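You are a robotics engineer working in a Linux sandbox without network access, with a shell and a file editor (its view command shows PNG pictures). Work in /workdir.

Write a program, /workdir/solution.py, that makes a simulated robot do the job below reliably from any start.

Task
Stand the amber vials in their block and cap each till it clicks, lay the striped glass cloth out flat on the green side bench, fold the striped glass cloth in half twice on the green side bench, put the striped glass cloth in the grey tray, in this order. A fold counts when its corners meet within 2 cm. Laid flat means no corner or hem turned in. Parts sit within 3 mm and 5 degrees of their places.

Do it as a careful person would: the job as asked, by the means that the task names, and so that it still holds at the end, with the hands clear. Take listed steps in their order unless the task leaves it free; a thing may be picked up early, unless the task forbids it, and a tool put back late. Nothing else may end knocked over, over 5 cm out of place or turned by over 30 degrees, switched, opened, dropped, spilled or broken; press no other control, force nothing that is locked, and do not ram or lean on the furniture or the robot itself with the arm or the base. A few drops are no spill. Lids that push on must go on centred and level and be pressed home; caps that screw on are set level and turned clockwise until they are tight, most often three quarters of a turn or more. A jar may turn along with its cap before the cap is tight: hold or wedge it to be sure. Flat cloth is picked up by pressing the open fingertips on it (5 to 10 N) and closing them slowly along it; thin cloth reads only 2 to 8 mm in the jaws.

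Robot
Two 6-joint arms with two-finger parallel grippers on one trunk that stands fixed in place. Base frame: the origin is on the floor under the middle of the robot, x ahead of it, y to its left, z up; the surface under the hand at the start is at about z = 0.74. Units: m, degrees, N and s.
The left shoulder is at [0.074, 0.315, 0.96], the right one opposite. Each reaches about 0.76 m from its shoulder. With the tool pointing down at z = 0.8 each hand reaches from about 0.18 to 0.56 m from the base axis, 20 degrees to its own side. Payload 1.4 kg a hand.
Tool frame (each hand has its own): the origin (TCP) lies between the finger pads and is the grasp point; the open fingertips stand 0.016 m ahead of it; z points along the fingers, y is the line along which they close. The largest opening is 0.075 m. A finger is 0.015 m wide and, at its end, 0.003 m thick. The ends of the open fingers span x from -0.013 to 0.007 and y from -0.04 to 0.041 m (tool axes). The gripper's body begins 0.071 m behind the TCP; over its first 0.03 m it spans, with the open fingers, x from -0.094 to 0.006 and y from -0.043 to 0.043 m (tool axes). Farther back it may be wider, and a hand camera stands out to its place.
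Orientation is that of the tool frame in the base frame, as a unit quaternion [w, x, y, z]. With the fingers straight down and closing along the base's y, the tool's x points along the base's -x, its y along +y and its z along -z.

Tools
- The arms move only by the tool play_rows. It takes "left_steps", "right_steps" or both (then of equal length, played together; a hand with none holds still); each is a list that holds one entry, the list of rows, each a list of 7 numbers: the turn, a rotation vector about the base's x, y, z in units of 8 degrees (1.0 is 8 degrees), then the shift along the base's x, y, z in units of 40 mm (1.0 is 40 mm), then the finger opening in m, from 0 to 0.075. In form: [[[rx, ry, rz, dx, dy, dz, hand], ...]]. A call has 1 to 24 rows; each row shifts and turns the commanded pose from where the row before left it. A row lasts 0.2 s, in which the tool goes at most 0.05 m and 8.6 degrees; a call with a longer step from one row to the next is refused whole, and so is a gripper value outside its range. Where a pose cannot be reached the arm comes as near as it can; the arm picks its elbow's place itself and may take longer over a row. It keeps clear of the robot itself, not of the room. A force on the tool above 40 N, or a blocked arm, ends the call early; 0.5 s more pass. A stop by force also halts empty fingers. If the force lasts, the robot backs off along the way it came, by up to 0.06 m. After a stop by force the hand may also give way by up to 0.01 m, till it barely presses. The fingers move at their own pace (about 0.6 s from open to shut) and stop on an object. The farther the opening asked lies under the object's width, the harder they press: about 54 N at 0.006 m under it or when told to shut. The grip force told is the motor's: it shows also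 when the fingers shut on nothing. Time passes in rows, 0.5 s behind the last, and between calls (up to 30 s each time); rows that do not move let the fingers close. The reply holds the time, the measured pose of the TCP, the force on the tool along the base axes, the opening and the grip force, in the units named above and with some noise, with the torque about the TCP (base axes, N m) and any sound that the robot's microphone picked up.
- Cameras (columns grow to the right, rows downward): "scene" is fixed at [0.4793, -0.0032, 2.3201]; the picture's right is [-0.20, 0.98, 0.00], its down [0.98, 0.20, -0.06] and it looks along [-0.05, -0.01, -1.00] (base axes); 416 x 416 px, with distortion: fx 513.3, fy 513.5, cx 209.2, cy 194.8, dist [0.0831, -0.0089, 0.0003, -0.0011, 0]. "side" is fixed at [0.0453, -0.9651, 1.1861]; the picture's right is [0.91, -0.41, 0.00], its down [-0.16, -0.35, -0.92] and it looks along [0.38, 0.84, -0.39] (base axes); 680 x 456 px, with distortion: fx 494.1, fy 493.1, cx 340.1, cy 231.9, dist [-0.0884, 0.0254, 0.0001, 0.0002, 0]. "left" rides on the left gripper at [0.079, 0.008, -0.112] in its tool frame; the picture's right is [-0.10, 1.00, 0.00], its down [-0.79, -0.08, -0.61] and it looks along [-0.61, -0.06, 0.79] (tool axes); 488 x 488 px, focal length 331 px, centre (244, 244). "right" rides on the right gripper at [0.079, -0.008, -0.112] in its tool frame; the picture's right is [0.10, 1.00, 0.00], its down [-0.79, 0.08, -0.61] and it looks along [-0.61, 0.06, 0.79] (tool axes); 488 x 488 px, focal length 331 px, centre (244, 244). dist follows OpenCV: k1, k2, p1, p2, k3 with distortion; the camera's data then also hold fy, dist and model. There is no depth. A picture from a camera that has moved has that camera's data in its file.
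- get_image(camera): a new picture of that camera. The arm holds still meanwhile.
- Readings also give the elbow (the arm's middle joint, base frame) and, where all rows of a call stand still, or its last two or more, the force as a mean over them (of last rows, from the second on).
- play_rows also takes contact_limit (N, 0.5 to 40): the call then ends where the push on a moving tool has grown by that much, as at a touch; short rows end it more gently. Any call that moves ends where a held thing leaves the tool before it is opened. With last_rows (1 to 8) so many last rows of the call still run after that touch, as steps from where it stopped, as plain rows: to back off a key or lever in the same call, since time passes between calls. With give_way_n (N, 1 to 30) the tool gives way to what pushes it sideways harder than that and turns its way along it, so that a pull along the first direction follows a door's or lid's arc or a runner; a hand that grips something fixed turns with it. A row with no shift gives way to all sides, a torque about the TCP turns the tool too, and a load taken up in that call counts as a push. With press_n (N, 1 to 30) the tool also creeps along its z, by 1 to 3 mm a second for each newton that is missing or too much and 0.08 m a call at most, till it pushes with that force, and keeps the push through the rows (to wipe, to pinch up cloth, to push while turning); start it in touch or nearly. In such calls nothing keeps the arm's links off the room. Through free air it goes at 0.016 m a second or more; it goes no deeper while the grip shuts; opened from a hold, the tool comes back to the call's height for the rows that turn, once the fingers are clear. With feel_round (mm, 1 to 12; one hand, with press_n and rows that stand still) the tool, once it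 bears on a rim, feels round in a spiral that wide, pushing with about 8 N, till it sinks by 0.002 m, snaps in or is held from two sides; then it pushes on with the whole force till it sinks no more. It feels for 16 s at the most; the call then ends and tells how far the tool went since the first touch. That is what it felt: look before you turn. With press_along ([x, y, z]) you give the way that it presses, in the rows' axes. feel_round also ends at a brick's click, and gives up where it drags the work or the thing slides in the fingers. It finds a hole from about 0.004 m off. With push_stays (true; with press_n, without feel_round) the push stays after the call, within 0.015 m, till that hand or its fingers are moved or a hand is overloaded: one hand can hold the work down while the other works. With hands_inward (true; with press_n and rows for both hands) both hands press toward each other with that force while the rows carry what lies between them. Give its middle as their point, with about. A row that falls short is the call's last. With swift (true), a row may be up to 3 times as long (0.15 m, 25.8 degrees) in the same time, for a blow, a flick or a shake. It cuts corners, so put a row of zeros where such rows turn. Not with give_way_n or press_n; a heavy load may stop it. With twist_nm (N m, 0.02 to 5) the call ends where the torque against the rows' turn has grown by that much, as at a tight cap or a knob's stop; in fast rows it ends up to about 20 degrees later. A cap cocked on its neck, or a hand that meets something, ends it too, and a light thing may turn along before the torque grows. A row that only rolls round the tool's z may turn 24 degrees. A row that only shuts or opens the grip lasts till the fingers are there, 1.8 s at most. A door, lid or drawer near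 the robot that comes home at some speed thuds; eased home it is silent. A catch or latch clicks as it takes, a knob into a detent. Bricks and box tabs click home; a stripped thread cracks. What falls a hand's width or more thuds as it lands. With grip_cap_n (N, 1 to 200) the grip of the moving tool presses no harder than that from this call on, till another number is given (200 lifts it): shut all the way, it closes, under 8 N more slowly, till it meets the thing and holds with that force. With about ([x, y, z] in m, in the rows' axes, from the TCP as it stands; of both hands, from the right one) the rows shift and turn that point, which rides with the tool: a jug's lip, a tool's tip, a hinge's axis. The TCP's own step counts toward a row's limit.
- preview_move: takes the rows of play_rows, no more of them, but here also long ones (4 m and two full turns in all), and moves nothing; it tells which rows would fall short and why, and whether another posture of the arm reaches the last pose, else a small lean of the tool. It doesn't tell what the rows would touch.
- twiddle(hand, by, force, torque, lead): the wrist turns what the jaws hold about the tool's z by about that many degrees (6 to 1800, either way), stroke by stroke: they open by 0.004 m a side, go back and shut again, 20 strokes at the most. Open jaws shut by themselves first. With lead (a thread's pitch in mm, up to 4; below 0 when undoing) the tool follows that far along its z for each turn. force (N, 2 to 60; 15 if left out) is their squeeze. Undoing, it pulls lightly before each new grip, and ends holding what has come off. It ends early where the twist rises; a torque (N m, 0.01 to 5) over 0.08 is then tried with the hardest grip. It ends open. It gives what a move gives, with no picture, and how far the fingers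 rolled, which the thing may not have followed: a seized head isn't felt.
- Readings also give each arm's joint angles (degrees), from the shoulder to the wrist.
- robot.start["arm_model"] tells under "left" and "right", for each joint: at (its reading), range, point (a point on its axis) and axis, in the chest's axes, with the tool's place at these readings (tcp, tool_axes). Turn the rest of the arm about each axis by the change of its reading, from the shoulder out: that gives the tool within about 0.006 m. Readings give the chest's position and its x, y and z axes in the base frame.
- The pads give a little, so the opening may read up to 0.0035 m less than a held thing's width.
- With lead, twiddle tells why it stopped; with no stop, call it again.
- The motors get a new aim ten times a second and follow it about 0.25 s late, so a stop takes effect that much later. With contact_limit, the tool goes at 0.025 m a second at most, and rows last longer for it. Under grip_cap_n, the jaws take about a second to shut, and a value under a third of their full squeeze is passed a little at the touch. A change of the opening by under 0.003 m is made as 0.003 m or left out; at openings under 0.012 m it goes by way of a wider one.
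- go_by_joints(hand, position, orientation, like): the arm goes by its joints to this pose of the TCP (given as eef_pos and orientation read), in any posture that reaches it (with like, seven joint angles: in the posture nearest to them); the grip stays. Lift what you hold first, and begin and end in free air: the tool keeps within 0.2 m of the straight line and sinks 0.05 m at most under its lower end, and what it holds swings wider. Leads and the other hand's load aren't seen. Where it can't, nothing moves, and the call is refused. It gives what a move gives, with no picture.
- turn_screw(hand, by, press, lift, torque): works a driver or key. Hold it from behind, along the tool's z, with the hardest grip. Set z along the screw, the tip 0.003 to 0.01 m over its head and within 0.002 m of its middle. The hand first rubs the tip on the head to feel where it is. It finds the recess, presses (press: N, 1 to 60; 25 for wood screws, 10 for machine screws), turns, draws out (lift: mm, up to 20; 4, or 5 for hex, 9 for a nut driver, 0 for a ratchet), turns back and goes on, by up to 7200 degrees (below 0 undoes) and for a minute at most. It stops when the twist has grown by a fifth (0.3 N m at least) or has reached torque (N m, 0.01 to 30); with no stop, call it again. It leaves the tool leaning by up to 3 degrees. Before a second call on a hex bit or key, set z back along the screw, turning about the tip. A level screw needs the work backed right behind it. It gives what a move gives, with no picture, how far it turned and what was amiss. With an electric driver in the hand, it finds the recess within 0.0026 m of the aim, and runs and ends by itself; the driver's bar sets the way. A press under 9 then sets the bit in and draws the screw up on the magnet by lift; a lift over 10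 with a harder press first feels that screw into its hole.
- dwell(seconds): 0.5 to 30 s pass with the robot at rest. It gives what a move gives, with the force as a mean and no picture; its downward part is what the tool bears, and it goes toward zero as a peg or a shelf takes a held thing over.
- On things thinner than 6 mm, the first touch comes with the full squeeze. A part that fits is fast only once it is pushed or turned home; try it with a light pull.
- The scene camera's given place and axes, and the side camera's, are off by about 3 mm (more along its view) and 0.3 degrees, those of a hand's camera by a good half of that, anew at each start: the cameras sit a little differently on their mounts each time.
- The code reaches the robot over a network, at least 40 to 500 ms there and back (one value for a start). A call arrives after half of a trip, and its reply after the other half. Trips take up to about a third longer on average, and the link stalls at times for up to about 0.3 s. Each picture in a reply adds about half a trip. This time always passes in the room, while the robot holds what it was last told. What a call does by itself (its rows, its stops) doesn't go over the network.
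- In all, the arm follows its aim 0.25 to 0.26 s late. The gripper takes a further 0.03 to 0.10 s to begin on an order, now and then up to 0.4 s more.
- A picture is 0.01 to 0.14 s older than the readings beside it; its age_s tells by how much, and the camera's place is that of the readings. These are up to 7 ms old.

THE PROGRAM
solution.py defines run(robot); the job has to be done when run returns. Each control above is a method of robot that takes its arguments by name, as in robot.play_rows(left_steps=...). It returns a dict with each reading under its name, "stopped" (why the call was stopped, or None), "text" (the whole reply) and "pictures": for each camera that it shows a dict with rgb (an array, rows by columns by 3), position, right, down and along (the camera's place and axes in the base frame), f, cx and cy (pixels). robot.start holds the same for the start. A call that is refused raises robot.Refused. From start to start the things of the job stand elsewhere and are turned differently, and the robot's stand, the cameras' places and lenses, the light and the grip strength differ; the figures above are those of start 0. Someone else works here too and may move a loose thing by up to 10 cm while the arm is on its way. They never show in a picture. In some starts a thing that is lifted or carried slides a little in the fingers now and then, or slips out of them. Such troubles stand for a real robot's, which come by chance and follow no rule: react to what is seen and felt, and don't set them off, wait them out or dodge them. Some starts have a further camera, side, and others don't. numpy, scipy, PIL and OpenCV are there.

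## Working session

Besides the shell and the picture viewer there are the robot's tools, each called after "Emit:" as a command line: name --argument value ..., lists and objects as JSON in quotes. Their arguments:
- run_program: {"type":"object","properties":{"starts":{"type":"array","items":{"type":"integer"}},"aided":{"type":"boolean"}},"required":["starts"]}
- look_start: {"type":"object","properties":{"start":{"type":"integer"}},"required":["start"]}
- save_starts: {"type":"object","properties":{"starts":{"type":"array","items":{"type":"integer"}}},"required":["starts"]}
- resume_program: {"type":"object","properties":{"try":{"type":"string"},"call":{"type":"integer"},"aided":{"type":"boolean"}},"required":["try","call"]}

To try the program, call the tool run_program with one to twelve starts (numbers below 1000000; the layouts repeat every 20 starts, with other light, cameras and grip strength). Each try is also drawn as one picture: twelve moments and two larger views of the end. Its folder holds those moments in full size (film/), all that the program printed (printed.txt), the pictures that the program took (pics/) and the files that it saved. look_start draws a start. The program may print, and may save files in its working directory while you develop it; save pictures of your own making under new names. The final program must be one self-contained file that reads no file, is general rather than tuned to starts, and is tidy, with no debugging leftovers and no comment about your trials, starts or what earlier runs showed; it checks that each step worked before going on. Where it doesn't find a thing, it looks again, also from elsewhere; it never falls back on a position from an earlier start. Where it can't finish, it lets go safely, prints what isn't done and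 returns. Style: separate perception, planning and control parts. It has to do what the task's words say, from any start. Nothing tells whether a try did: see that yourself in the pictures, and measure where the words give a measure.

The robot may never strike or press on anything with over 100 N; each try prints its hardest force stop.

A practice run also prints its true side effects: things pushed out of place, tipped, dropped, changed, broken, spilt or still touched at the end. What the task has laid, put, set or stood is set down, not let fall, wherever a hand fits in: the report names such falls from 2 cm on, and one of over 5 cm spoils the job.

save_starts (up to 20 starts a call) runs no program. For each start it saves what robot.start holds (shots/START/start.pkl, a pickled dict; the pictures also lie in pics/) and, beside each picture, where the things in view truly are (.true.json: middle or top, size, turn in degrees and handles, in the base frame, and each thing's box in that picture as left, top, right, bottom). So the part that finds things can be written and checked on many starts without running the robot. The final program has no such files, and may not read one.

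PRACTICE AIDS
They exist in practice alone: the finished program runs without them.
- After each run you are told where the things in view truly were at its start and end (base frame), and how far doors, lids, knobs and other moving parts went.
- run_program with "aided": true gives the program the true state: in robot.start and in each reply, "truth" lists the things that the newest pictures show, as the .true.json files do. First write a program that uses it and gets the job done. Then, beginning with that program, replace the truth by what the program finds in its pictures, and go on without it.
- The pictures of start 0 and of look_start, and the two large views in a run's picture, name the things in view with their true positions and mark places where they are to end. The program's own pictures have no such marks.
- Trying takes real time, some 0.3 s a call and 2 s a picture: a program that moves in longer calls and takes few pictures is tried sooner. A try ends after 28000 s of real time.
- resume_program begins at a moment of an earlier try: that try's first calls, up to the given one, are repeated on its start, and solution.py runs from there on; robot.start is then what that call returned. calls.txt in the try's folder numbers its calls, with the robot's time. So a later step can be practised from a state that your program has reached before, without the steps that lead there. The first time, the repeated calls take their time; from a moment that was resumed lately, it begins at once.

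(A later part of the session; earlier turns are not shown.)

```bash
cd /workdir && cat src/b_ucloth* src/c_uplan* src/d_ucloth*
```

```text
# =====================================================================================================
# Perception: the cloth
# =====================================================================================================

CLOTH_LENGTH, CLOTH_WIDTH, STRIPE_WIDTH = 0.474, 0.336, 0.009


def heap_posts(views, survey):
    """The crumpled cloth as posts: the largest patch where no picture shows the bare bench or a landmark."""
    near, y = survey.bench.pose[0], survey.block.pose[1]
    plan = Plan((near + 0.01, y - 0.7), (near + BENCH_DEPTH - 0.01, y + 0.1), 0.008)
    levels = np.array([greenness(view, plan.pixels(view, BENCH_Z + 0.004)) for view in views])
    mask = np.any(levels < 0.4, axis=0) & ~np.any(levels > 0.6, axis=0)
    mask &= ~survey.block.covers(plan.xy, BLOCK_SIZE, 0.015) & ~survey.tray.covers(plan.xy, TRAY_SIZE, 0.02)
    depth = ndimage.distance_transform_edt(largest(ndimage.binary_opening(mask, iterations=2))) * plan.cell
    return [(*plan.xy[i, j], 0.004, BENCH_Z + min(1.2 * depth[i, j], 0.07)) for i, j in np.argwhere(depth > 0)
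            if depth[i, j] < 0.02 or i % 2 == j % 2 == 0]


def shows_cloth(view):
    """Per pixel, 1 on the cloth, which is warm in colour, and 0 on the green bench, the cool tray and dark things."""
    levels = 1 - view.green / view.bench_green, (view.red + view.amber + 0.05) / 0.1, view.light - view.bench_light + 1.7
    return np.clip(np.min(levels, axis=0), 0, 1)


def prism(points, top):
    return np.array([at_height(point, z) for point in points for z in (BENCH_Z, top)])


class ClothMap:
    """The cloth seen from above, pieced together from pictures. If strict, any one picture can rule a place out."""

    def __init__(self, views, survey, z=BENCH_Z + 0.002, strict=False, cell=0.002, around=None, with_tray=False):
        near, block, self.survey = survey.bench.pose[0], survey.block, survey
        low, high = (near + 0.002, survey.tray.pose[1] - 0.25), (near + BENCH_DEPTH - 0.01, block.pose[1] + 0.3)
        plan = self.plan = Plan(low, high, cell) if around is None else Plan(around[:2] - 0.1, around[:2] + 0.1, cell)
        solids = [prism(block.placed(rectangle(BLOCK_SIZE, 0, 1.0, 0)[0]), BLOCK_TOP)]
        solids += [prism(circle(0.014, 8)[0] + centre, BLOCK_TOP + 0.04) for centre in block.placed(hole_centres())]
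        solids += [] if with_tray else [prism(survey.tray.placed(rectangle(TRAY_SIZE, 0, 1.0, 0.008)[0]), TRAY_TOP)]
        weights, layers = [], []
        for view in map(copy.copy, views):
            view.clear = view.clear.copy()
            for solid in solids:
                if ((solid - view.position) @ view.axes[:, 2]).min() > 0.02:
                    view.hide(solid, 1)
            inside = cv2.distanceTransform(np.pad(view.clear, 1).astype(np.uint8), cv2.DIST_L2, 3)[1:-1, 1:-1]
            pixels, height = plan.pixels(view, z).astype(np.float32), view.position[2] - z
            seen = cv2.remap(np.dstack([inside, shows_cloth(view), view.red]).astype(np.float32), pixels, None, cv2.INTER_LINEAR)
            spread = np.sum((plan.xy - view.position[:2]) ** 2, axis=-1)
            weights.append(np.clip(seen[..., 0] / 15 - 0.07, 0, 1) ** 2 * height ** 6 / (height ** 2 + spread) ** 5)
            layers.append(seen[..., 1:])
        weights, layers = np.array(weights), np.array(layers)
        self.known = weights.max(axis=0) > 0
        self.cover, self.red = np.sum(weights[..., None] * layers, axis=0).T.swapaxes(1, 2) / np.maximum(weights.sum(axis=0), 1e-12)
        if strict:
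            self.cover = np.where(weights > 0, layers[..., 0], 1).min(axis=0) * self.known
        self.mask = ndimage.binary_fill_holes(largest(ndimage.binary_opening(self.cover > 0.5)))
        self.cells = np.pad(plan.xy[self.mask], ((0, 0), (0, 1)), constant_values=BENCH_Z)
        self.area = len(self.cells) * plan.cell ** 2 / (CLOTH_LENGTH * CLOTH_WIDTH)
        rims = cv2.findContours(self.mask.astype(np.uint8), cv2.RETR_EXTERNAL, cv2.CHAIN_APPROX_NONE)[0]
        self.outline = np.array([plan.point(index[::-1]) for rim in rims for index in rim[:, 0]]).reshape(-1, 3)

    def at(self, layer, points):
        return ndimage.map_coordinates(layer.astype(np.float32), self.plan.index(points).T, order=1)

    def found(self):
        return self.area > 0.03 and np.mean(self.red[self.mask] > 0.2) > 0.02

    def unseen_rim(self):
        """The points of the outline beyond which the pictures show nothing."""
        rim, survey = self.outline, self.survey
        beside = survey.tray.covers(rim, TRAY_SIZE, 0.02) | survey.block.covers(rim, BLOCK_SIZE, 0.025)
        return rim[(self.at(ndimage.binary_dilation(~self.known, iterations=2), rim) > 0.5) & ~beside]

    def extreme(self, way):
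        return self.outline[np.argmax(self.outline @ way)]

    def inward(self, point, radius=0.05):
        """The direction from a point of the outline into the cloth."""
        return unit(self.cells[np.linalg.norm(self.cells - point, axis=1) < radius].mean(axis=0) - point)

    def tips(self):
        """The points of the outline that stick out, the farthest first."""
        reach = np.linalg.norm(self.outline - self.cells.mean(axis=0), axis=1)
        found = np.nonzero(reach == ndimage.maximum_filter1d(reach, 51, mode="wrap"))[0]
        return self.outline[found[np.argsort(-reach[found])]]

    def runs(self, layer, level, start, end):
        """(from, to) in metres for each stretch of the line from start to end where the layer is above the level."""
        steps = np.arange(0, norm(end - start), 0.0005)
        above = np.r_[False, self.at(layer, start + steps[:, None] * unit(end - start)) > level, False]
        return 0.0005 * (np.nonzero(np.diff(above))[0].reshape(-1, 2) - 0.5)

    def span(self, point, way, reach=0.35):
        """The two places where the line through a point of the cloth leaves it."""
        runs = self.runs(np.where(ndimage.binary_erosion(self.mask, iterations=2), 1, self.cover), 0.5,
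                         point - reach * way, point + reach * way) - reach
        run = runs[np.argmax(runs[:, 1] - runs[:, 0])] if len(runs) else np.zeros(2)
        return point + run[:, None] * way

    def stripe_near(self, point, across, hem_side):
        """How far from the point the hem's side of the nearest stripe is, or None."""
        runs = self.runs(self.red, 0.3, point - 0.028 * across, point + 0.028 * across) - 0.028
        found = [run.mean() + hem_side * STRIPE_WIDTH / 2 for run in runs if 0.005 < run[1] - run[0] < 0.014]
        return min(found, key=abs, default=None)


class Quad:
    """The cloth's outline as four corners: near left, near right, far right and far left."""

    def __init__(self, seen):
        self.seen, rim = seen, seen.outline
        turn = (cv2.minAreaRect(rim[:, :2].astype(np.float32))[2] + 45) % 90 - 45
        self.ahead, self.left = direction(turn), direction(turn + 90)
        numbers = [int(np.argmax(rim @ direction(turn + angle))) for angle in (135, 225, 315, 45)]
        self.corners = rim[numbers]
        self.centre = self.corners.mean(axis=0)
        self.sides = np.linalg.norm(np.roll(self.corners, -1, axis=0) - self.corners, axis=1)
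        self.angles = np.array([self.angle(number) for number in numbers])
        chords = self.corners[:, :2].astype(np.float32)
        offsets = np.array([-cv2.pointPolygonTest(chords, (float(x), float(y)), True) for x, y, _ in rim])
        self.bulge, self.dent = offsets.max(), -offsets.min()

    def angle(self, number, radius=0.035):
        rim = np.roll(self.seen.outline, -number, axis=0)
        beyond = rim[np.linalg.norm(rim - rim[0], axis=1) > radius] - rim[0]
        return float(np.degrees(np.arccos(np.clip(unit(beyond[0]) @ unit(beyond[-1]), -1, 1)))) if len(beyond) else 180.0

    def inside(self, number, depth):
        """The point at this depth from both edges of a corner."""
        corner = self.corners[number]
        return corner + depth * sum(unit(self.corners[(number + step) % 4] - corner) for step in (-1, 1))

    def stripes(self, hand, depth=0.03):
        """Across the cloth at the hand's end: the near and the far edge, and the stripes' distances from the near one."""
        near, far = (self.inside(number, depth) for number in ((0, 3) if hand == "left" else (1, 2)))
        near, far = self.seen.span((near + far) / 2, unit(far - near))
        runs = self.seen.runs(self.seen.red, 0.25, near, far)
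        return near, far, runs[runs[:, 1] - runs[:, 0] > 0.002].mean(axis=1)

    def hem_side(self):
        """1 if the red hem is the far edge, -1 if it is the near one."""
        near, far = self.seen.span(self.centre, self.ahead)
        found = self.seen.runs(self.seen.red, 0.25, near, far).mean(axis=1)
        return 1 if len(found) and norm(far - near) - found[-1] < found[0] else -1

    def midline(self, hand, depth):
        """Where the long middle line, which runs along the hem's side of the fourth stripe, is at this depth."""
        near, far, found = self.stripes(hand, depth)
        offsets = found + self.hem_side() * STRIPE_WIDTH / 2 - norm(far - near) / 2
        return (near + far) / 2 + unit(far - near) * min(offsets[np.abs(offsets) < 0.02], key=abs, default=0.0)

    def is_open(self):
        """Whether most of the cloth lies open, its long side from left to right."""
        return self.seen.area > 0.72 and min(self.sides[::2]) > 0.36 and max(self.sides[1::2]) < 0.40

    def flaws(self):
        """For each corner, by how many tolerances the open cloth's outline there differs from that of a flat one."""
        short = np.abs(self.sides - np.tile((CLOTH_LENGTH, CLOTH_WIDTH), 2)) / np.tile((0.03, 0.02), 2)
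        return np.max([(self.angles - 90) / 22, short, np.roll(short, 1)], axis=0)

    def is_flat(self):
        return self.seen.area > 0.92 and self.flaws().max() < 1 and self.bulge < 0.02 and self.dent < 0.025


# =====================================================================================================
# Planning: holding cloth at the fingertips. A place is (x, y, z, heading, roll) of a hand's fingertips.
# =====================================================================================================

TIP = vec(0.003, 0.0, 0.016)
SIDE = {"left": 1.0, "right": -1.0}


def other(hand):
    return HANDS[1 - HANDS.index(hand)]


def least_tilt(model, tip, axes_at, most):
    """The pose with the fingertips here and the least tilt that the arm reaches, or None."""
    def reached(tilt):
        R = axes_at(tilt)
        return model.margin(tip - R @ TIP, R) > 3

    good = next((tilt for tilt in sorted(range(-30, most + 1, 5), key=abs) if reached(tilt)), None)
    if good is None:
        return None
    bad = good - 5 * np.sign(good)
    for _ in range(4):
        good, bad = ((good + bad) / 2, bad) if reached((good + bad) / 2) else (good, (good + bad) / 2)
    return tip - axes_at(good) @ TIP, axes_at(good)


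def pinch_pose(model, tip, heading):
    """Both fingertips level, closing across the heading."""
    return least_tilt(model, tip, lambda tilt: tool_axes(heading, tilt), 45)


def leaning(model, tip, axes):
    """The hand with these axes, but leaning along the line from its arm's base as far as it must."""
    axis = np.cross(direction(model.radial(tip)), UP)
    return least_tilt(model, tip, lambda tilt: rot(np.radians(tilt) * axis) @ axes, 45 if tip[2] < BENCH_Z + 0.04 else 110)


def carry_pose(model, place):
    return leaning(model, place[:3], tool_axes(place[3], 0, place[4]))


def moved(model, pose, by):
    """The pose shifted by so much, leaning if it must."""
    p, R = pose
    return leaning(model, p + R @ TIP + by, R) or (p + by, R)


def plan_carry(model, start, stops, counts):
    """Poses from the start pose through the places, with so many rows from each to the next; None if out of reach."""
    places = np.vstack([np.linspace(a, b, count + 1)[1:] for a, b, count in zip(stops, stops[1:], counts)])
    poses = [carry_pose(model, place) for place in np.vstack([stops[0], places])]
    if any(pose is None for pose in poses):
        return None
    first = rotvec(start[1] @ poses[0][1].T)
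    fade = min(1 + np.degrees(norm(first)) / 5, len(places))
    axes = [rot(first * max(1 - row / fade, 0)) @ R for row, (_, R) in enumerate(poses)][1:]
    return [(place[:3] - R @ TIP, R) for place, R in zip(places, axes)]


def plan_pinch(model, room, point, wish, slack=90):
    """(cost, place) for pinching at the point with a heading near the wish or its opposite."""
    cloud, best = hand_cloud(model, 0.06), (np.inf, None)
    for turn in sorted(range(-slack, slack + 1, 15), key=abs):
        for flip in (0, 180):
            twist = wrap(wish + turn + flip - model.radial(point))
            cost, heading = (turn / 35) ** 2 + flip / 360 + max(abs(twist) - 100, 0) / 20, model.radial(point) + twist
            pose = pinch_pose(model, at_height(point, BENCH_Z + 0.02), heading) if cost < best[0] else None
            if pose is not None:
                gap = room.clearance(pose[0] - 0.02 * UP + cloud @ pose[1].T)
                cost += np.degrees(np.arccos(np.clip(-pose[1][2, 2], -1, 1))) / 25 + (3 * max(1 - gap / 0.01, 0)) ** 2
                if cost < best[0]:
                    best = (cost, vec(*point, heading, 0))
    return best


def plan_lay(end, way, hang, heading, lean=0.0, drag=0.03):
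    """Places for laying what hangs this far below the fingertips, so that it trails as they go along way to the end."""
    start = end - (hang + drag + 0.025) * way + (hang + 0.025) * UP
    last = end + (0.008 + 0.0002 * lean) * UP
    roll = lean * np.sign(np.cross(way, direction(heading))[2])
    return [vec(*start, heading, 0), vec(*(0.6 * start + 0.4 * last), heading, 0), vec(*last, heading, roll)]


def reachable(model, places):
    return all(carry_pose(model, place) is not None for a, b in zip(places, places[1:]) for place in np.linspace(a, b, 4))


class Fingertips:
    """Pinches cloth and carries it."""

    def __init__(self, arms):
        self.arms, self.turn = arms, {hand: vec(0, 0) for hand in HANDS}

    def place(self, hand):
        p, R = self.arms.goal[hand]
        return vec(*(p + R @ TIP), *self.turn[hand])

    def tip(self, hand):
        p, R = self.arms.pose(hand)
        return p + R @ TIP

    def raised(self, hands, height):
        """The hands' places, but at least this high over the bench."""
        return {h: np.maximum(self.place(h), (-np.inf, -np.inf, BENCH_Z + height, -np.inf, -np.inf)) for h in hands}

    def holds(self, hand):
        return self.arms.jaws[hand] == 0 and self.arms.opening(hand) > 0.0002

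    def go(self, poses, jaws=OPEN):
        """Takes empty hands to {hand: pose}, well above all that is on the bench."""
        arms, height = self.arms, BENCH_Z + 0.12

        def high(hand, pose):
            return pose if pose[0][2] > height - 0.01 else moved(arms.model[hand], pose, (height - pose[0][2]) * UP)

        stations = [{h: high(h, arms.goal[h]) for h in poses if arms.goal[h][0][2] <= height - 0.01},
                    {h: (*high(h, pose), jaws) for h, pose in poses.items()},
                    {h: pose for h, pose in poses.items() if pose[0][2] <= height - 0.01}]
        stopped = arms.through([station for station in stations if station], speed=0.22)
        if stopped:
            raise Trouble("the hands were stopped: " + stopped)

    def park(self, *hands):
        self.go({hand: lookout(self.arms.model[hand], 45, 45) for hand in hands})

    def carry(self, *stops, speed=0.15):
        """Moves hands that hold the cloth through stops, each {hand: place}."""
        arms, hands = self.arms, list(stops[0])
        places = {h: np.array([self.place(h)] + [stop[h] for stop in stops]) for h in hands}
        steps = [np.diff(places[h], axis=0) for h in hands]
        seconds = np.max([np.maximum(np.linalg.norm(s[:, :3], axis=1) / speed, np.linalg.norm(s[:, 3:], axis=1) / 35)
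                          for s in steps], axis=0)
        counts = np.maximum(np.ceil(seconds / ROW_TIME), 1).astype(int)
        poses = {h: plan_carry(arms.model[h], arms.goal[h], places[h], counts) for h in hands}
        if any(track is None for track in poses.values()):
            note(places)
            raise Trouble("a place is out of reach")
        self.turn.update({h: places[h][-1, 3:] for h in hands})
        stopped = arms.follow({h: [(p, R, 0.0) for p, R in poses[h]] for h in hands})
        if stopped:
            raise Trouble("the hands were stopped: " + stopped)
        if not all(map(self.holds, hands)):
            raise Trouble("the cloth slipped out of the fingers")

    def over(self, places, height):
        poses = {h: pinch_pose(self.arms.model[h], at_height(place, BENCH_Z + 0.02), place[3]) for h, place in places.items()}
        if any(pose is None for pose in poses.values()):
            raise Trouble("the cloth is out of reach")
        rises = {h: (places[h][2] - BENCH_Z + height - 0.02) * UP for h in places}
        return {h: (p + rises[h], R) if height < 0.021 else moved(self.arms.model[h], (p, R), rises[h]) for h, (p, R) in poses.items()}

    def hover(self, places, wide):
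        """Brings the open fingertips close over {hand: place}."""
        self.go(self.over(places, 0.05), wide)
        self.arms.through([self.over(places, 0.015)], speed=0.1)
        self.arms.settle(*places, within=0.002)

    def pinch(self, places, wide, press=7.0):
        """From hovering, presses the fingertips on the cloth, shuts them slowly and lifts them a little."""
        arms = self.arms
        arms.through([self.over(places, -0.001)], speed=0.04)
        arms.push({h: -(press - np.clip(arms.force(h)[2], 0, 5)) * UP for h in places}, rows=2)
        note("  pressed", *[(h, np.round((self.tip(h) - places[h][:3]) * 1e3), int(places[h][3]), arms.force(h)[2]) for h in places])
        openings = np.r_[np.linspace(wide, 0, int(wide / 0.007) + 2)[1:], 0, 0]
        arms.send({h: [(*arms.told[h], opening) for opening in openings] for h in places})
        arms.through([self.over(places, 0.02)], speed=0.06)
        note("  lifted", *[(h, arms.opening(h)) for h in places])
        self.turn.update({h: place[3:] for h, place in places.items()})
        if not all(map(self.holds, places)):
            raise Trouble("the fingers did not catch the cloth")

    def grab(self, places, wide):
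        self.hover(places, wide)
        self.pinch(places, wide)

    def release(self, *hands, wide=0.025):
        """Opens the fingers and draws them back."""
        arms = self.arms
        arms.send({h: [(*arms.told[h], opening) for opening in (0.008, 0.016, wide)] for h in hands})
        back = {h: moved(arms.model[h], arms.goal[h], 0.01 * UP - 0.045 * arms.goal[h][1][:, 2]) for h in hands}
        arms.through([back], speed=0.1)
```

```bash
cd /workdir && cat src/d_ctrl.py src/c_plan.py
```

```text
# =====================================================================================================
# Control
# =====================================================================================================

ROW_SHIFT, ROW_TURN, ROW_TIME, ROWS_PER_CALL = 0.04, 8.0, 0.2, 24
JOINT_STIFFNESS = vec(80, 80, 80, 10, 10, 10)


class Trouble(Exception):
    """A step that did not work."""


class Friction:
    """How far an arm's joints trail their command: by an offset, and by a lag against the way each last moved."""

    def __init__(self):
        self.state = np.column_stack([np.zeros(6), np.radians([0.18, 0.8, 0.55, 0.4, 0.35, 0.3])])
        self.doubt = np.tile(np.diag(np.radians([0.3, 0.1]) ** 2), (6, 1, 1))
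        self.side = np.zeros(6)

    def commands(self, at, command, path):
        """Joint commands with which joints that stand at these angles follow the path."""
        commands = []
        for wanted in path:
            moving = np.abs(wanted - at) > np.radians(0.06)
            self.side, at = np.where(moving, np.sign(wanted - at), self.side), np.where(moving, wanted, at)
            command = np.where(moving, wanted + self.state[:, 0] + self.side * self.state[:, 1], command)
            commands.append(command)
        return commands

    def blur(self, degrees):
        self.doubt[:, 0, 0] += np.radians(degrees) ** 2

    def learn(self, trail):
        for j in np.nonzero(self.side)[0]:
            slope = vec(1, self.side[j])
            gain = self.doubt[j] @ slope / (slope @ self.doubt[j] @ slope + np.radians(0.18) ** 2)
            self.state[j] += gain * (trail[j] - slope @ self.state[j])
            self.doubt[j] += np.diag(np.radians([0.04, 0.01]) ** 2) - np.outer(gain, slope @ self.doubt[j])


class Arms:
    """Moves the two hands. All poses are true ones; the arm models turn them into the robot's own."""

    def __init__(self, robot):
        self.robot, self.reading, self.heard = robot, robot.start, ""
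        self.model = {h: ArmModel(robot.start, h) for h in HANDS}
        self.friction = {h: Friction() for h in HANDS}
        self.told = {h: self.read(h) for h in HANDS}
        self.goal = {h: self.pose(h) for h in HANDS}
        self.jaws = {h: OPEN for h in HANDS}

    def read(self, hand):
        w, x, y, z = self.reading[hand + "_orientation"]
        return np.array(self.reading[hand + "_eef_pos"], float), Rotation.from_quat([x, y, z, w]).as_matrix()

    def joints(self, hand):
        return self.model[hand].solve(*self.read(hand))[0]

    def pose(self, hand):
        return self.model[hand].pose(self.joints(hand))

    def opening(self, hand):
        return float(self.reading[hand + "_opening"])

    def force(self, hand):
        return np.array(self.reading.get(hand + "_mean force", self.reading[hand + "_force"]), float)

    def picture(self, camera, **options):
        picture = self.robot.get_image(camera=camera)["pictures"][camera]
        return HandView(picture, self.model[camera], self.opening(camera), **options) if camera in HANDS else View(picture)

    def send(self, tracks, **options):
        """Plays one commanded (position, axes, opening) per row and hand. Tells why it stopped, if it did."""
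        rows, paths = {h: [] for h in tracks}, {h: [self.told[h]] for h in tracks}
        for row in zip(*tracks.values()):
            steps = {h: (rotvec(R @ paths[h][-1][1].T), p - paths[h][-1][0]) for h, (p, R, _) in zip(tracks, row)}
            parts = int(max(max(np.degrees(norm(turn)) / 8.5, norm(shift) / 0.049) for turn, shift in steps.values())) + 1
            for (hand, (turn, shift)), (_, _, jaws) in list(zip(steps.items(), row)) * parts:
                values = *np.degrees(turn) / parts / ROW_TURN, *shift / parts / ROW_SHIFT, np.clip(jaws, 0, OPEN)
                rows[hand].append([float(v) for v in values])
                paths[hand].append((paths[hand][-1][0] + shift / parts, rot(turn / parts) @ paths[hand][-1][1]))
        count, self.heard = len(next(iter(rows.values()))), ""
        size = int(np.ceil(count / np.ceil(count / ROWS_PER_CALL)))
        for first in range(0, count, size):
            self.reading = self.robot.play_rows(**{h + "_steps": [rows[h][first:first + size]] for h in rows}, **options)
            self.heard += self.reading["text"]
            for hand in rows:
                self.jaws[hand], self.told[hand] = rows[hand][first:first + size][-1][6], paths[hand][first:first + size + 1][-1]
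            stopped = self.reading["stopped"] or next((key for key in self.reading if "out of reach" in key), None)
            if stopped:
                self.relax(*rows)
                return stopped
        return None

    def relax(self, *hands):
        """Makes the pose that a hand has got to its command and its goal, so that it no longer presses or pulls."""
        for hand in hands:
            at, self.told[hand] = self.reading, self.read(hand)
            try:
                self.reading = self.robot.go_by_joints(hand=hand, position=at[hand + "_eef_pos"],
                                                       orientation=at[hand + "_orientation"], like=at[hand + "_joint angles"])
            except self.robot.Refused:
                self.friction[hand].blur(1.0)
            self.goal[hand], self.friction[hand].side = self.pose(hand), np.zeros(6)

    def follow(self, tracks, **options):
        """Leads the hands along true (position, axes, opening) rows, allowing for the joints' friction."""
        commanded = {}
        for hand, track in tracks.items():
            model, path = self.model[hand], [self.model[hand].joints(p, R) for p, R, _ in track]
            commands = self.friction[hand].commands(self.joints(hand), model.solve(*self.told[hand])[0], path)
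            commanded[hand] = [(*model.forward(q), row[2]) for q, row in zip(commands, track)]
            self.friction[hand].blur(0.1 * min(norm(path[-1] - self.joints(hand)), 1.0))
            self.goal[hand] = track[-1][:2]
        return self.send(commanded, **options)

    def through(self, stations, speed=0.2, **options):
        """Moves through stations, each {hand: (position, axes[, opening])}; the hands arrive together."""
        return self.follow(plan_rows(self.model, self.goal, self.jaws, stations, speed), **options)

    def move(self, hand, p, R=None, jaws=None, **options):
        R = self.goal[hand][1] if R is None else R
        return self.through([{hand: (p, R, self.jaws[hand] if jaws is None else jaws)}], **options)

    def shift(self, hand, by, **options):
        return self.move(hand, self.goal[hand][0] + by, **options)

    def hold(self, jaws, rows=1, **options):
        """Keeps the commands and sets the {hand: opening}."""
        return self.send({h: [(*self.told[h], jaws[h])] * rows for h in jaws}, **options)

    def settle(self, *hands, within=0.001, tries=2):
        """Brings hands that are in free air closer to their goals."""
        for attempt in range(tries + 1):
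            tracks = {}
            for hand in hands:
                self.friction[hand].learn(self.model[hand].solve(*self.told[hand])[0] - self.joints(hand))
                (p, R), (goal, axes) = self.pose(hand), self.goal[hand]
                if norm(p - goal) > within or norm(rotvec(R @ axes.T)) > 12 * within:
                    tracks[hand] = [(goal, axes, self.jaws[hand])]
            if not tracks or attempt == tries or self.follow(tracks):
                return

    def lead(self, hand, force):
        """By how much the joints' commands must lead the joints for this force at the TCP."""
        points, axes, tcp, _ = self.model[hand].chain(self.joints(hand))
        return np.cross(axes, tcp - points) @ force / JOINT_STIFFNESS

    def push(self, forces, rows=4):
        """Adds {hand: force} to what the hands exert."""
        tracks = {}
        for hand, force in forces.items():
            model, lead = self.model[hand], self.lead(hand, force)
            told = model.solve(*self.told[hand])[0]
            tracks[hand] = [(*model.forward(told + lead * min(k / rows, 1)), self.jaws[hand]) for k in range(1, rows + 2)]
        return self.send(tracks)

    def feel_down(self, hand, newtons):
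        """Presses what is held down and feels round until it sinks."""
        if not self.hold({hand: self.jaws[hand]}, rows=2, press_n=newtons, press_along=[0, 0, -1], feel_round=5):
            self.relax(hand)


# =====================================================================================================
# Planning: paths, views and grips
# =====================================================================================================

def line(model, start, end, count):
    """Poses from start to end: straight where the arm can, else by way of its joints."""
    (p0, R0), (p1, R1) = start, end
    turn, parts = rotvec(R1 @ R0.T), np.arange(1, count + 1) / count
    poses = [(p0 + (p1 - p0) * s, rot(turn * s) @ R0) for s in parts]
    if min(model.margin(p, R) for p, R in poses) < min(model.margin(p0, R0), model.margin(p1, R1), 1.5) - 0.2:
        q0, q1 = model.joints(p0, R0), model.joints(p1, R1)
        poses = [model.pose(q0 + (q1 - q0) * s) for s in parts]
    return poses


def plan_rows(models, poses, jaws, stations, speed, turn_speed=38.0):
    """One (position, axes, opening) per row and hand, from the present poses through the stations."""
    hands = [h for h in HANDS if any(h in station for station in stations)]
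    tracks, jaws = {h: [] for h in hands}, dict(jaws)
    for station in stations:
        goals = {h: (np.asarray(station[h][0], float), station[h][1]) if h in station else poses[h] for h in hands}
        jaws.update({h: station[h][2] for h in station if len(station[h]) > 2})
        count = 1
        while True:
            lines = {h: line(models[h], poses[h], goals[h], count) for h in hands}
            excess = max(max(norm(b[0] - a[0]) / speed, np.degrees(norm(rotvec(b[1] @ a[1].T))) / turn_speed)
                         for h in hands for a, b in zip([poses[h]] + lines[h], lines[h])) / 0.2
            if excess <= 1.0 or count > 200:
                break
            count = max(count + 1, int(np.ceil(count * excess)))
        for h in hands:
            tracks[h] += [(p, R, jaws[h]) for p, R in lines[h]]
        poses = goals
    return tracks


def lookout(model, outward, heading):
    """A high pose near the arm's base, turned this many degrees to the arm's own side."""
    side = np.sign(model.base[1])
    return at_height(model.base, 1.0) + 0.22 * direction(side * outward), tool_axes(side * heading, 5)


def gaze(model, target, distance, turn=0.0, tilt=0.0, row=120):
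    """A pose from which the hand camera sees the target clear of the fingers, as near to the wishes as the arm gets."""
    sight = model.seat[1] @ unit([0, (row - 244) / 331, 1])
    options = [(abs(t - tilt) + 0.3 * abs(a - turn), t, a) for t in range(-20, 61, 4) for a in turn + np.arange(-90, 91, 15)]
    for _, t, a in sorted(options):
        R = tool_axes(model.radial(target) + a, t)
        p = target - R @ (distance * sight + model.seat[0])
        if p[2] > BENCH_Z + 0.10 and model.margin(p, R) > 3 and model.distance(p) > 0.17:
            return p, R
    return None


def hand_cloud(model, opening):
    """Points on the fingers, the gripper's body, the wrist and the camera, in the tool's axes."""
    corners = gripper_slabs(opening).reshape(-1, 2, 2, 2, 3)
    steps = [np.array([(1 - s, s) for s in np.linspace(0, 1, n)]) for n in (4, 5, 2)]
    points = np.einsum("ai,bj,ck,nijkx->nabcx", *steps, corners).reshape(-1, 3)
    wrist = [circle(0.036, 10)[0] + (0, 0, z) for z in (-0.1, -0.13, -0.16)]
    camera = model.seat[0] + np.array(np.meshgrid(*[(-0.013, 0.013)] * 3)).reshape(3, -1).T
    rod = np.linspace(model.seat[0], (0.02, 0, model.seat[0][2]), 5) + (0, 0, 0.008)
    return np.vstack([points, *wrist, camera, rod])


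class Room:
    """What a hand must keep clear of: posts (x, y, radius, top) on the bench, and the wall behind it."""

    def __init__(self, posts, survey):
        self.posts, self.wall = np.array(posts, float).reshape(-1, 4), survey.bench.pose[0] + BENCH_DEPTH
        self.on_bench = lambda spot: survey.ends[0] + 0.06 < spot[1] < survey.ends[1] - 0.06

    def clearance(self, points):
        beside = np.linalg.norm(points[:, None, :2] - self.posts[:, :2], axis=2) - self.posts[:, 2]
        return min(np.maximum(beside, 2 * (points[:, 2:] - self.posts[:, 3])).min(initial=1.0), self.wall - points[:, 0].max())


class Grip:
    """How an upright part is held: the tool's tilt, and the part's foot in the tool's axes."""

    def __init__(self, kind, tilt):
        sine, cosine = np.sin(np.radians(tilt)), np.cos(np.radians(tilt))
        point = vec(-0.002, 0, 0.007) if kind is VIAL else vec(0.0005, 0, 0.0105)
        height = 0.035 if kind is VIAL else 0.002 + 0.0055 * cosine + 0.0065 * abs(sine)
        self.kind, self.tilt, self.foot = kind, tilt, point + height * vec(sine, 0, cosine)
        self.wide, self.loose = 2 * kind.radius + 0.016, 2 * kind.radius + 0.007

    def pose(self, foot, heading):
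        R = tool_axes(heading, self.tilt)
        return foot - R @ self.foot, R

    def placed(self, tool):
        """Foot and axis of the part when the tool has this pose."""
        return tool[0] + tool[1] @ self.foot, tool[1] @ tool_axes(0, self.tilt)[2]

    def see(self, view):
        """Measures how the part sits in the fingers. Tells whether it was made out."""
        (p, R), (foot, axis), kind = view.tool, self.placed(view.tool), self.kind
        best = kind.fit(view, foot, axis, R, (0.0012, 0.0005, 0.0005, 0.006))
        if best[2] < 0.7:
            pivot = p + R @ vec(0, 0, 0.009)
            tries = [(pivot + turn @ (foot - pivot) + R @ shift, turn @ axis)
                     for turn in (rot(lean * R[:, 1]) for lean in (0, -0.2, 0.2, -0.4, 0.4))
                     for shift in ((0, 0, 0), (0, 0, 0.005), (0, 0, 0.01), (-0.005, 0, 0), (0.005, 0, 0))]
            slid = max((kind.fit(view, *start, R, (0.003, 0.0005, 0.003, 0.1)) for start in tries), key=lambda fit: fit[2])
            best = slid if slid[2] > best[2] + 0.25 else best
        note("  held", (R.T @ (best[0] - p) - self.foot) * 1e3, "lean %.1f" % np.degrees(np.cross(axis, best[1]) @ R[:, 1]), "%.2f" % best[2])
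        if best[2] > 0.45:
            axis = R.T @ best[1]
            self.foot, self.tilt = R.T @ (best[0] - p), float(np.degrees(np.arctan2(-axis[0], -axis[2])))
        view.hide(kind.hull(*self.placed(view.tool)), 3)
        return best[2] > 0.45

    def best_heading(self, model, foot, opening, room, across=None):
        """(cost, heading) of the best way to hold the hand at a part that stands here, if given across the block."""
        cloud, best = hand_cloud(model, opening), (np.inf, None)
        wish, most, space = (model.radial(foot), 130, 0.012) if across is None else (across, 40, 0.006)
        for turn in sorted(range(-most, most + 1, 10), key=abs):
            p, R = self.pose(foot, wish + turn)
            cost = 0.01 * abs(turn)
            margin = min(model.margin(p + z * UP, R) for z in (0.0, 0.085))
            if cost < best[0] and margin > 1.5:
                points = p + cloud @ R.T
                gap = min(room.clearance(points), points[cloud[:, 2] < -0.05, 2].min() - BENCH_Z - 0.004)
                best = min(best, (cost + max(6 - margin, 0) / 3 + (3 * max(1 - gap / space, 0)) ** 2, wish + turn))
        return best


def plan_pick(model, kind, source, room, target, across):
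    """(cost, grip, heading) for taking a part so that it can also be put on the target, if there is one."""
    best = (np.inf, None, None)
    for tilt in (5, 0, 10, 15, -5, 20, -10, 25, 30, -15, 35, -20, 40, 45, 50):
        grip, cost = Grip(kind, tilt), abs(tilt - 3) / 15
        if cost < best[0]:
            take, heading = grip.best_heading(model, source, grip.wide, room)
            if target is not None and cost + take < best[0]:
                cost += grip.best_heading(model, target, grip.loose, room, across)[0]
            if cost + take < best[0]:
                best = (cost + take, grip, heading)
    return best


def free_spot(model, grip, room):
    """(foot, heading) for setting a held part down within easy reach and apart from everything."""
    spots = [at_height(model.base, BENCH_Z) + r * direction(a) for r in np.arange(0.26, 0.5, 0.03) for a in range(-50, 51, 8)]
    spots = [(max(0.06 - room.clearance(spot[None] - UP), 0) * 100 + abs(model.distance(spot) - 0.36) * 10, tuple(spot))
             for spot in spots if spot[0] > room.wall - BENCH_DEPTH + 0.05 and room.on_bench(spot)]
    options = [(cost + best[0], spot, best[1]) for cost, spot in sorted(spots)[:12]
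               for best in [grip.best_heading(model, vec(*spot), grip.wide, room)] if best[1] is not None]
    return (vec(*min(options)[1]), min(options)[2]) if options else None
```

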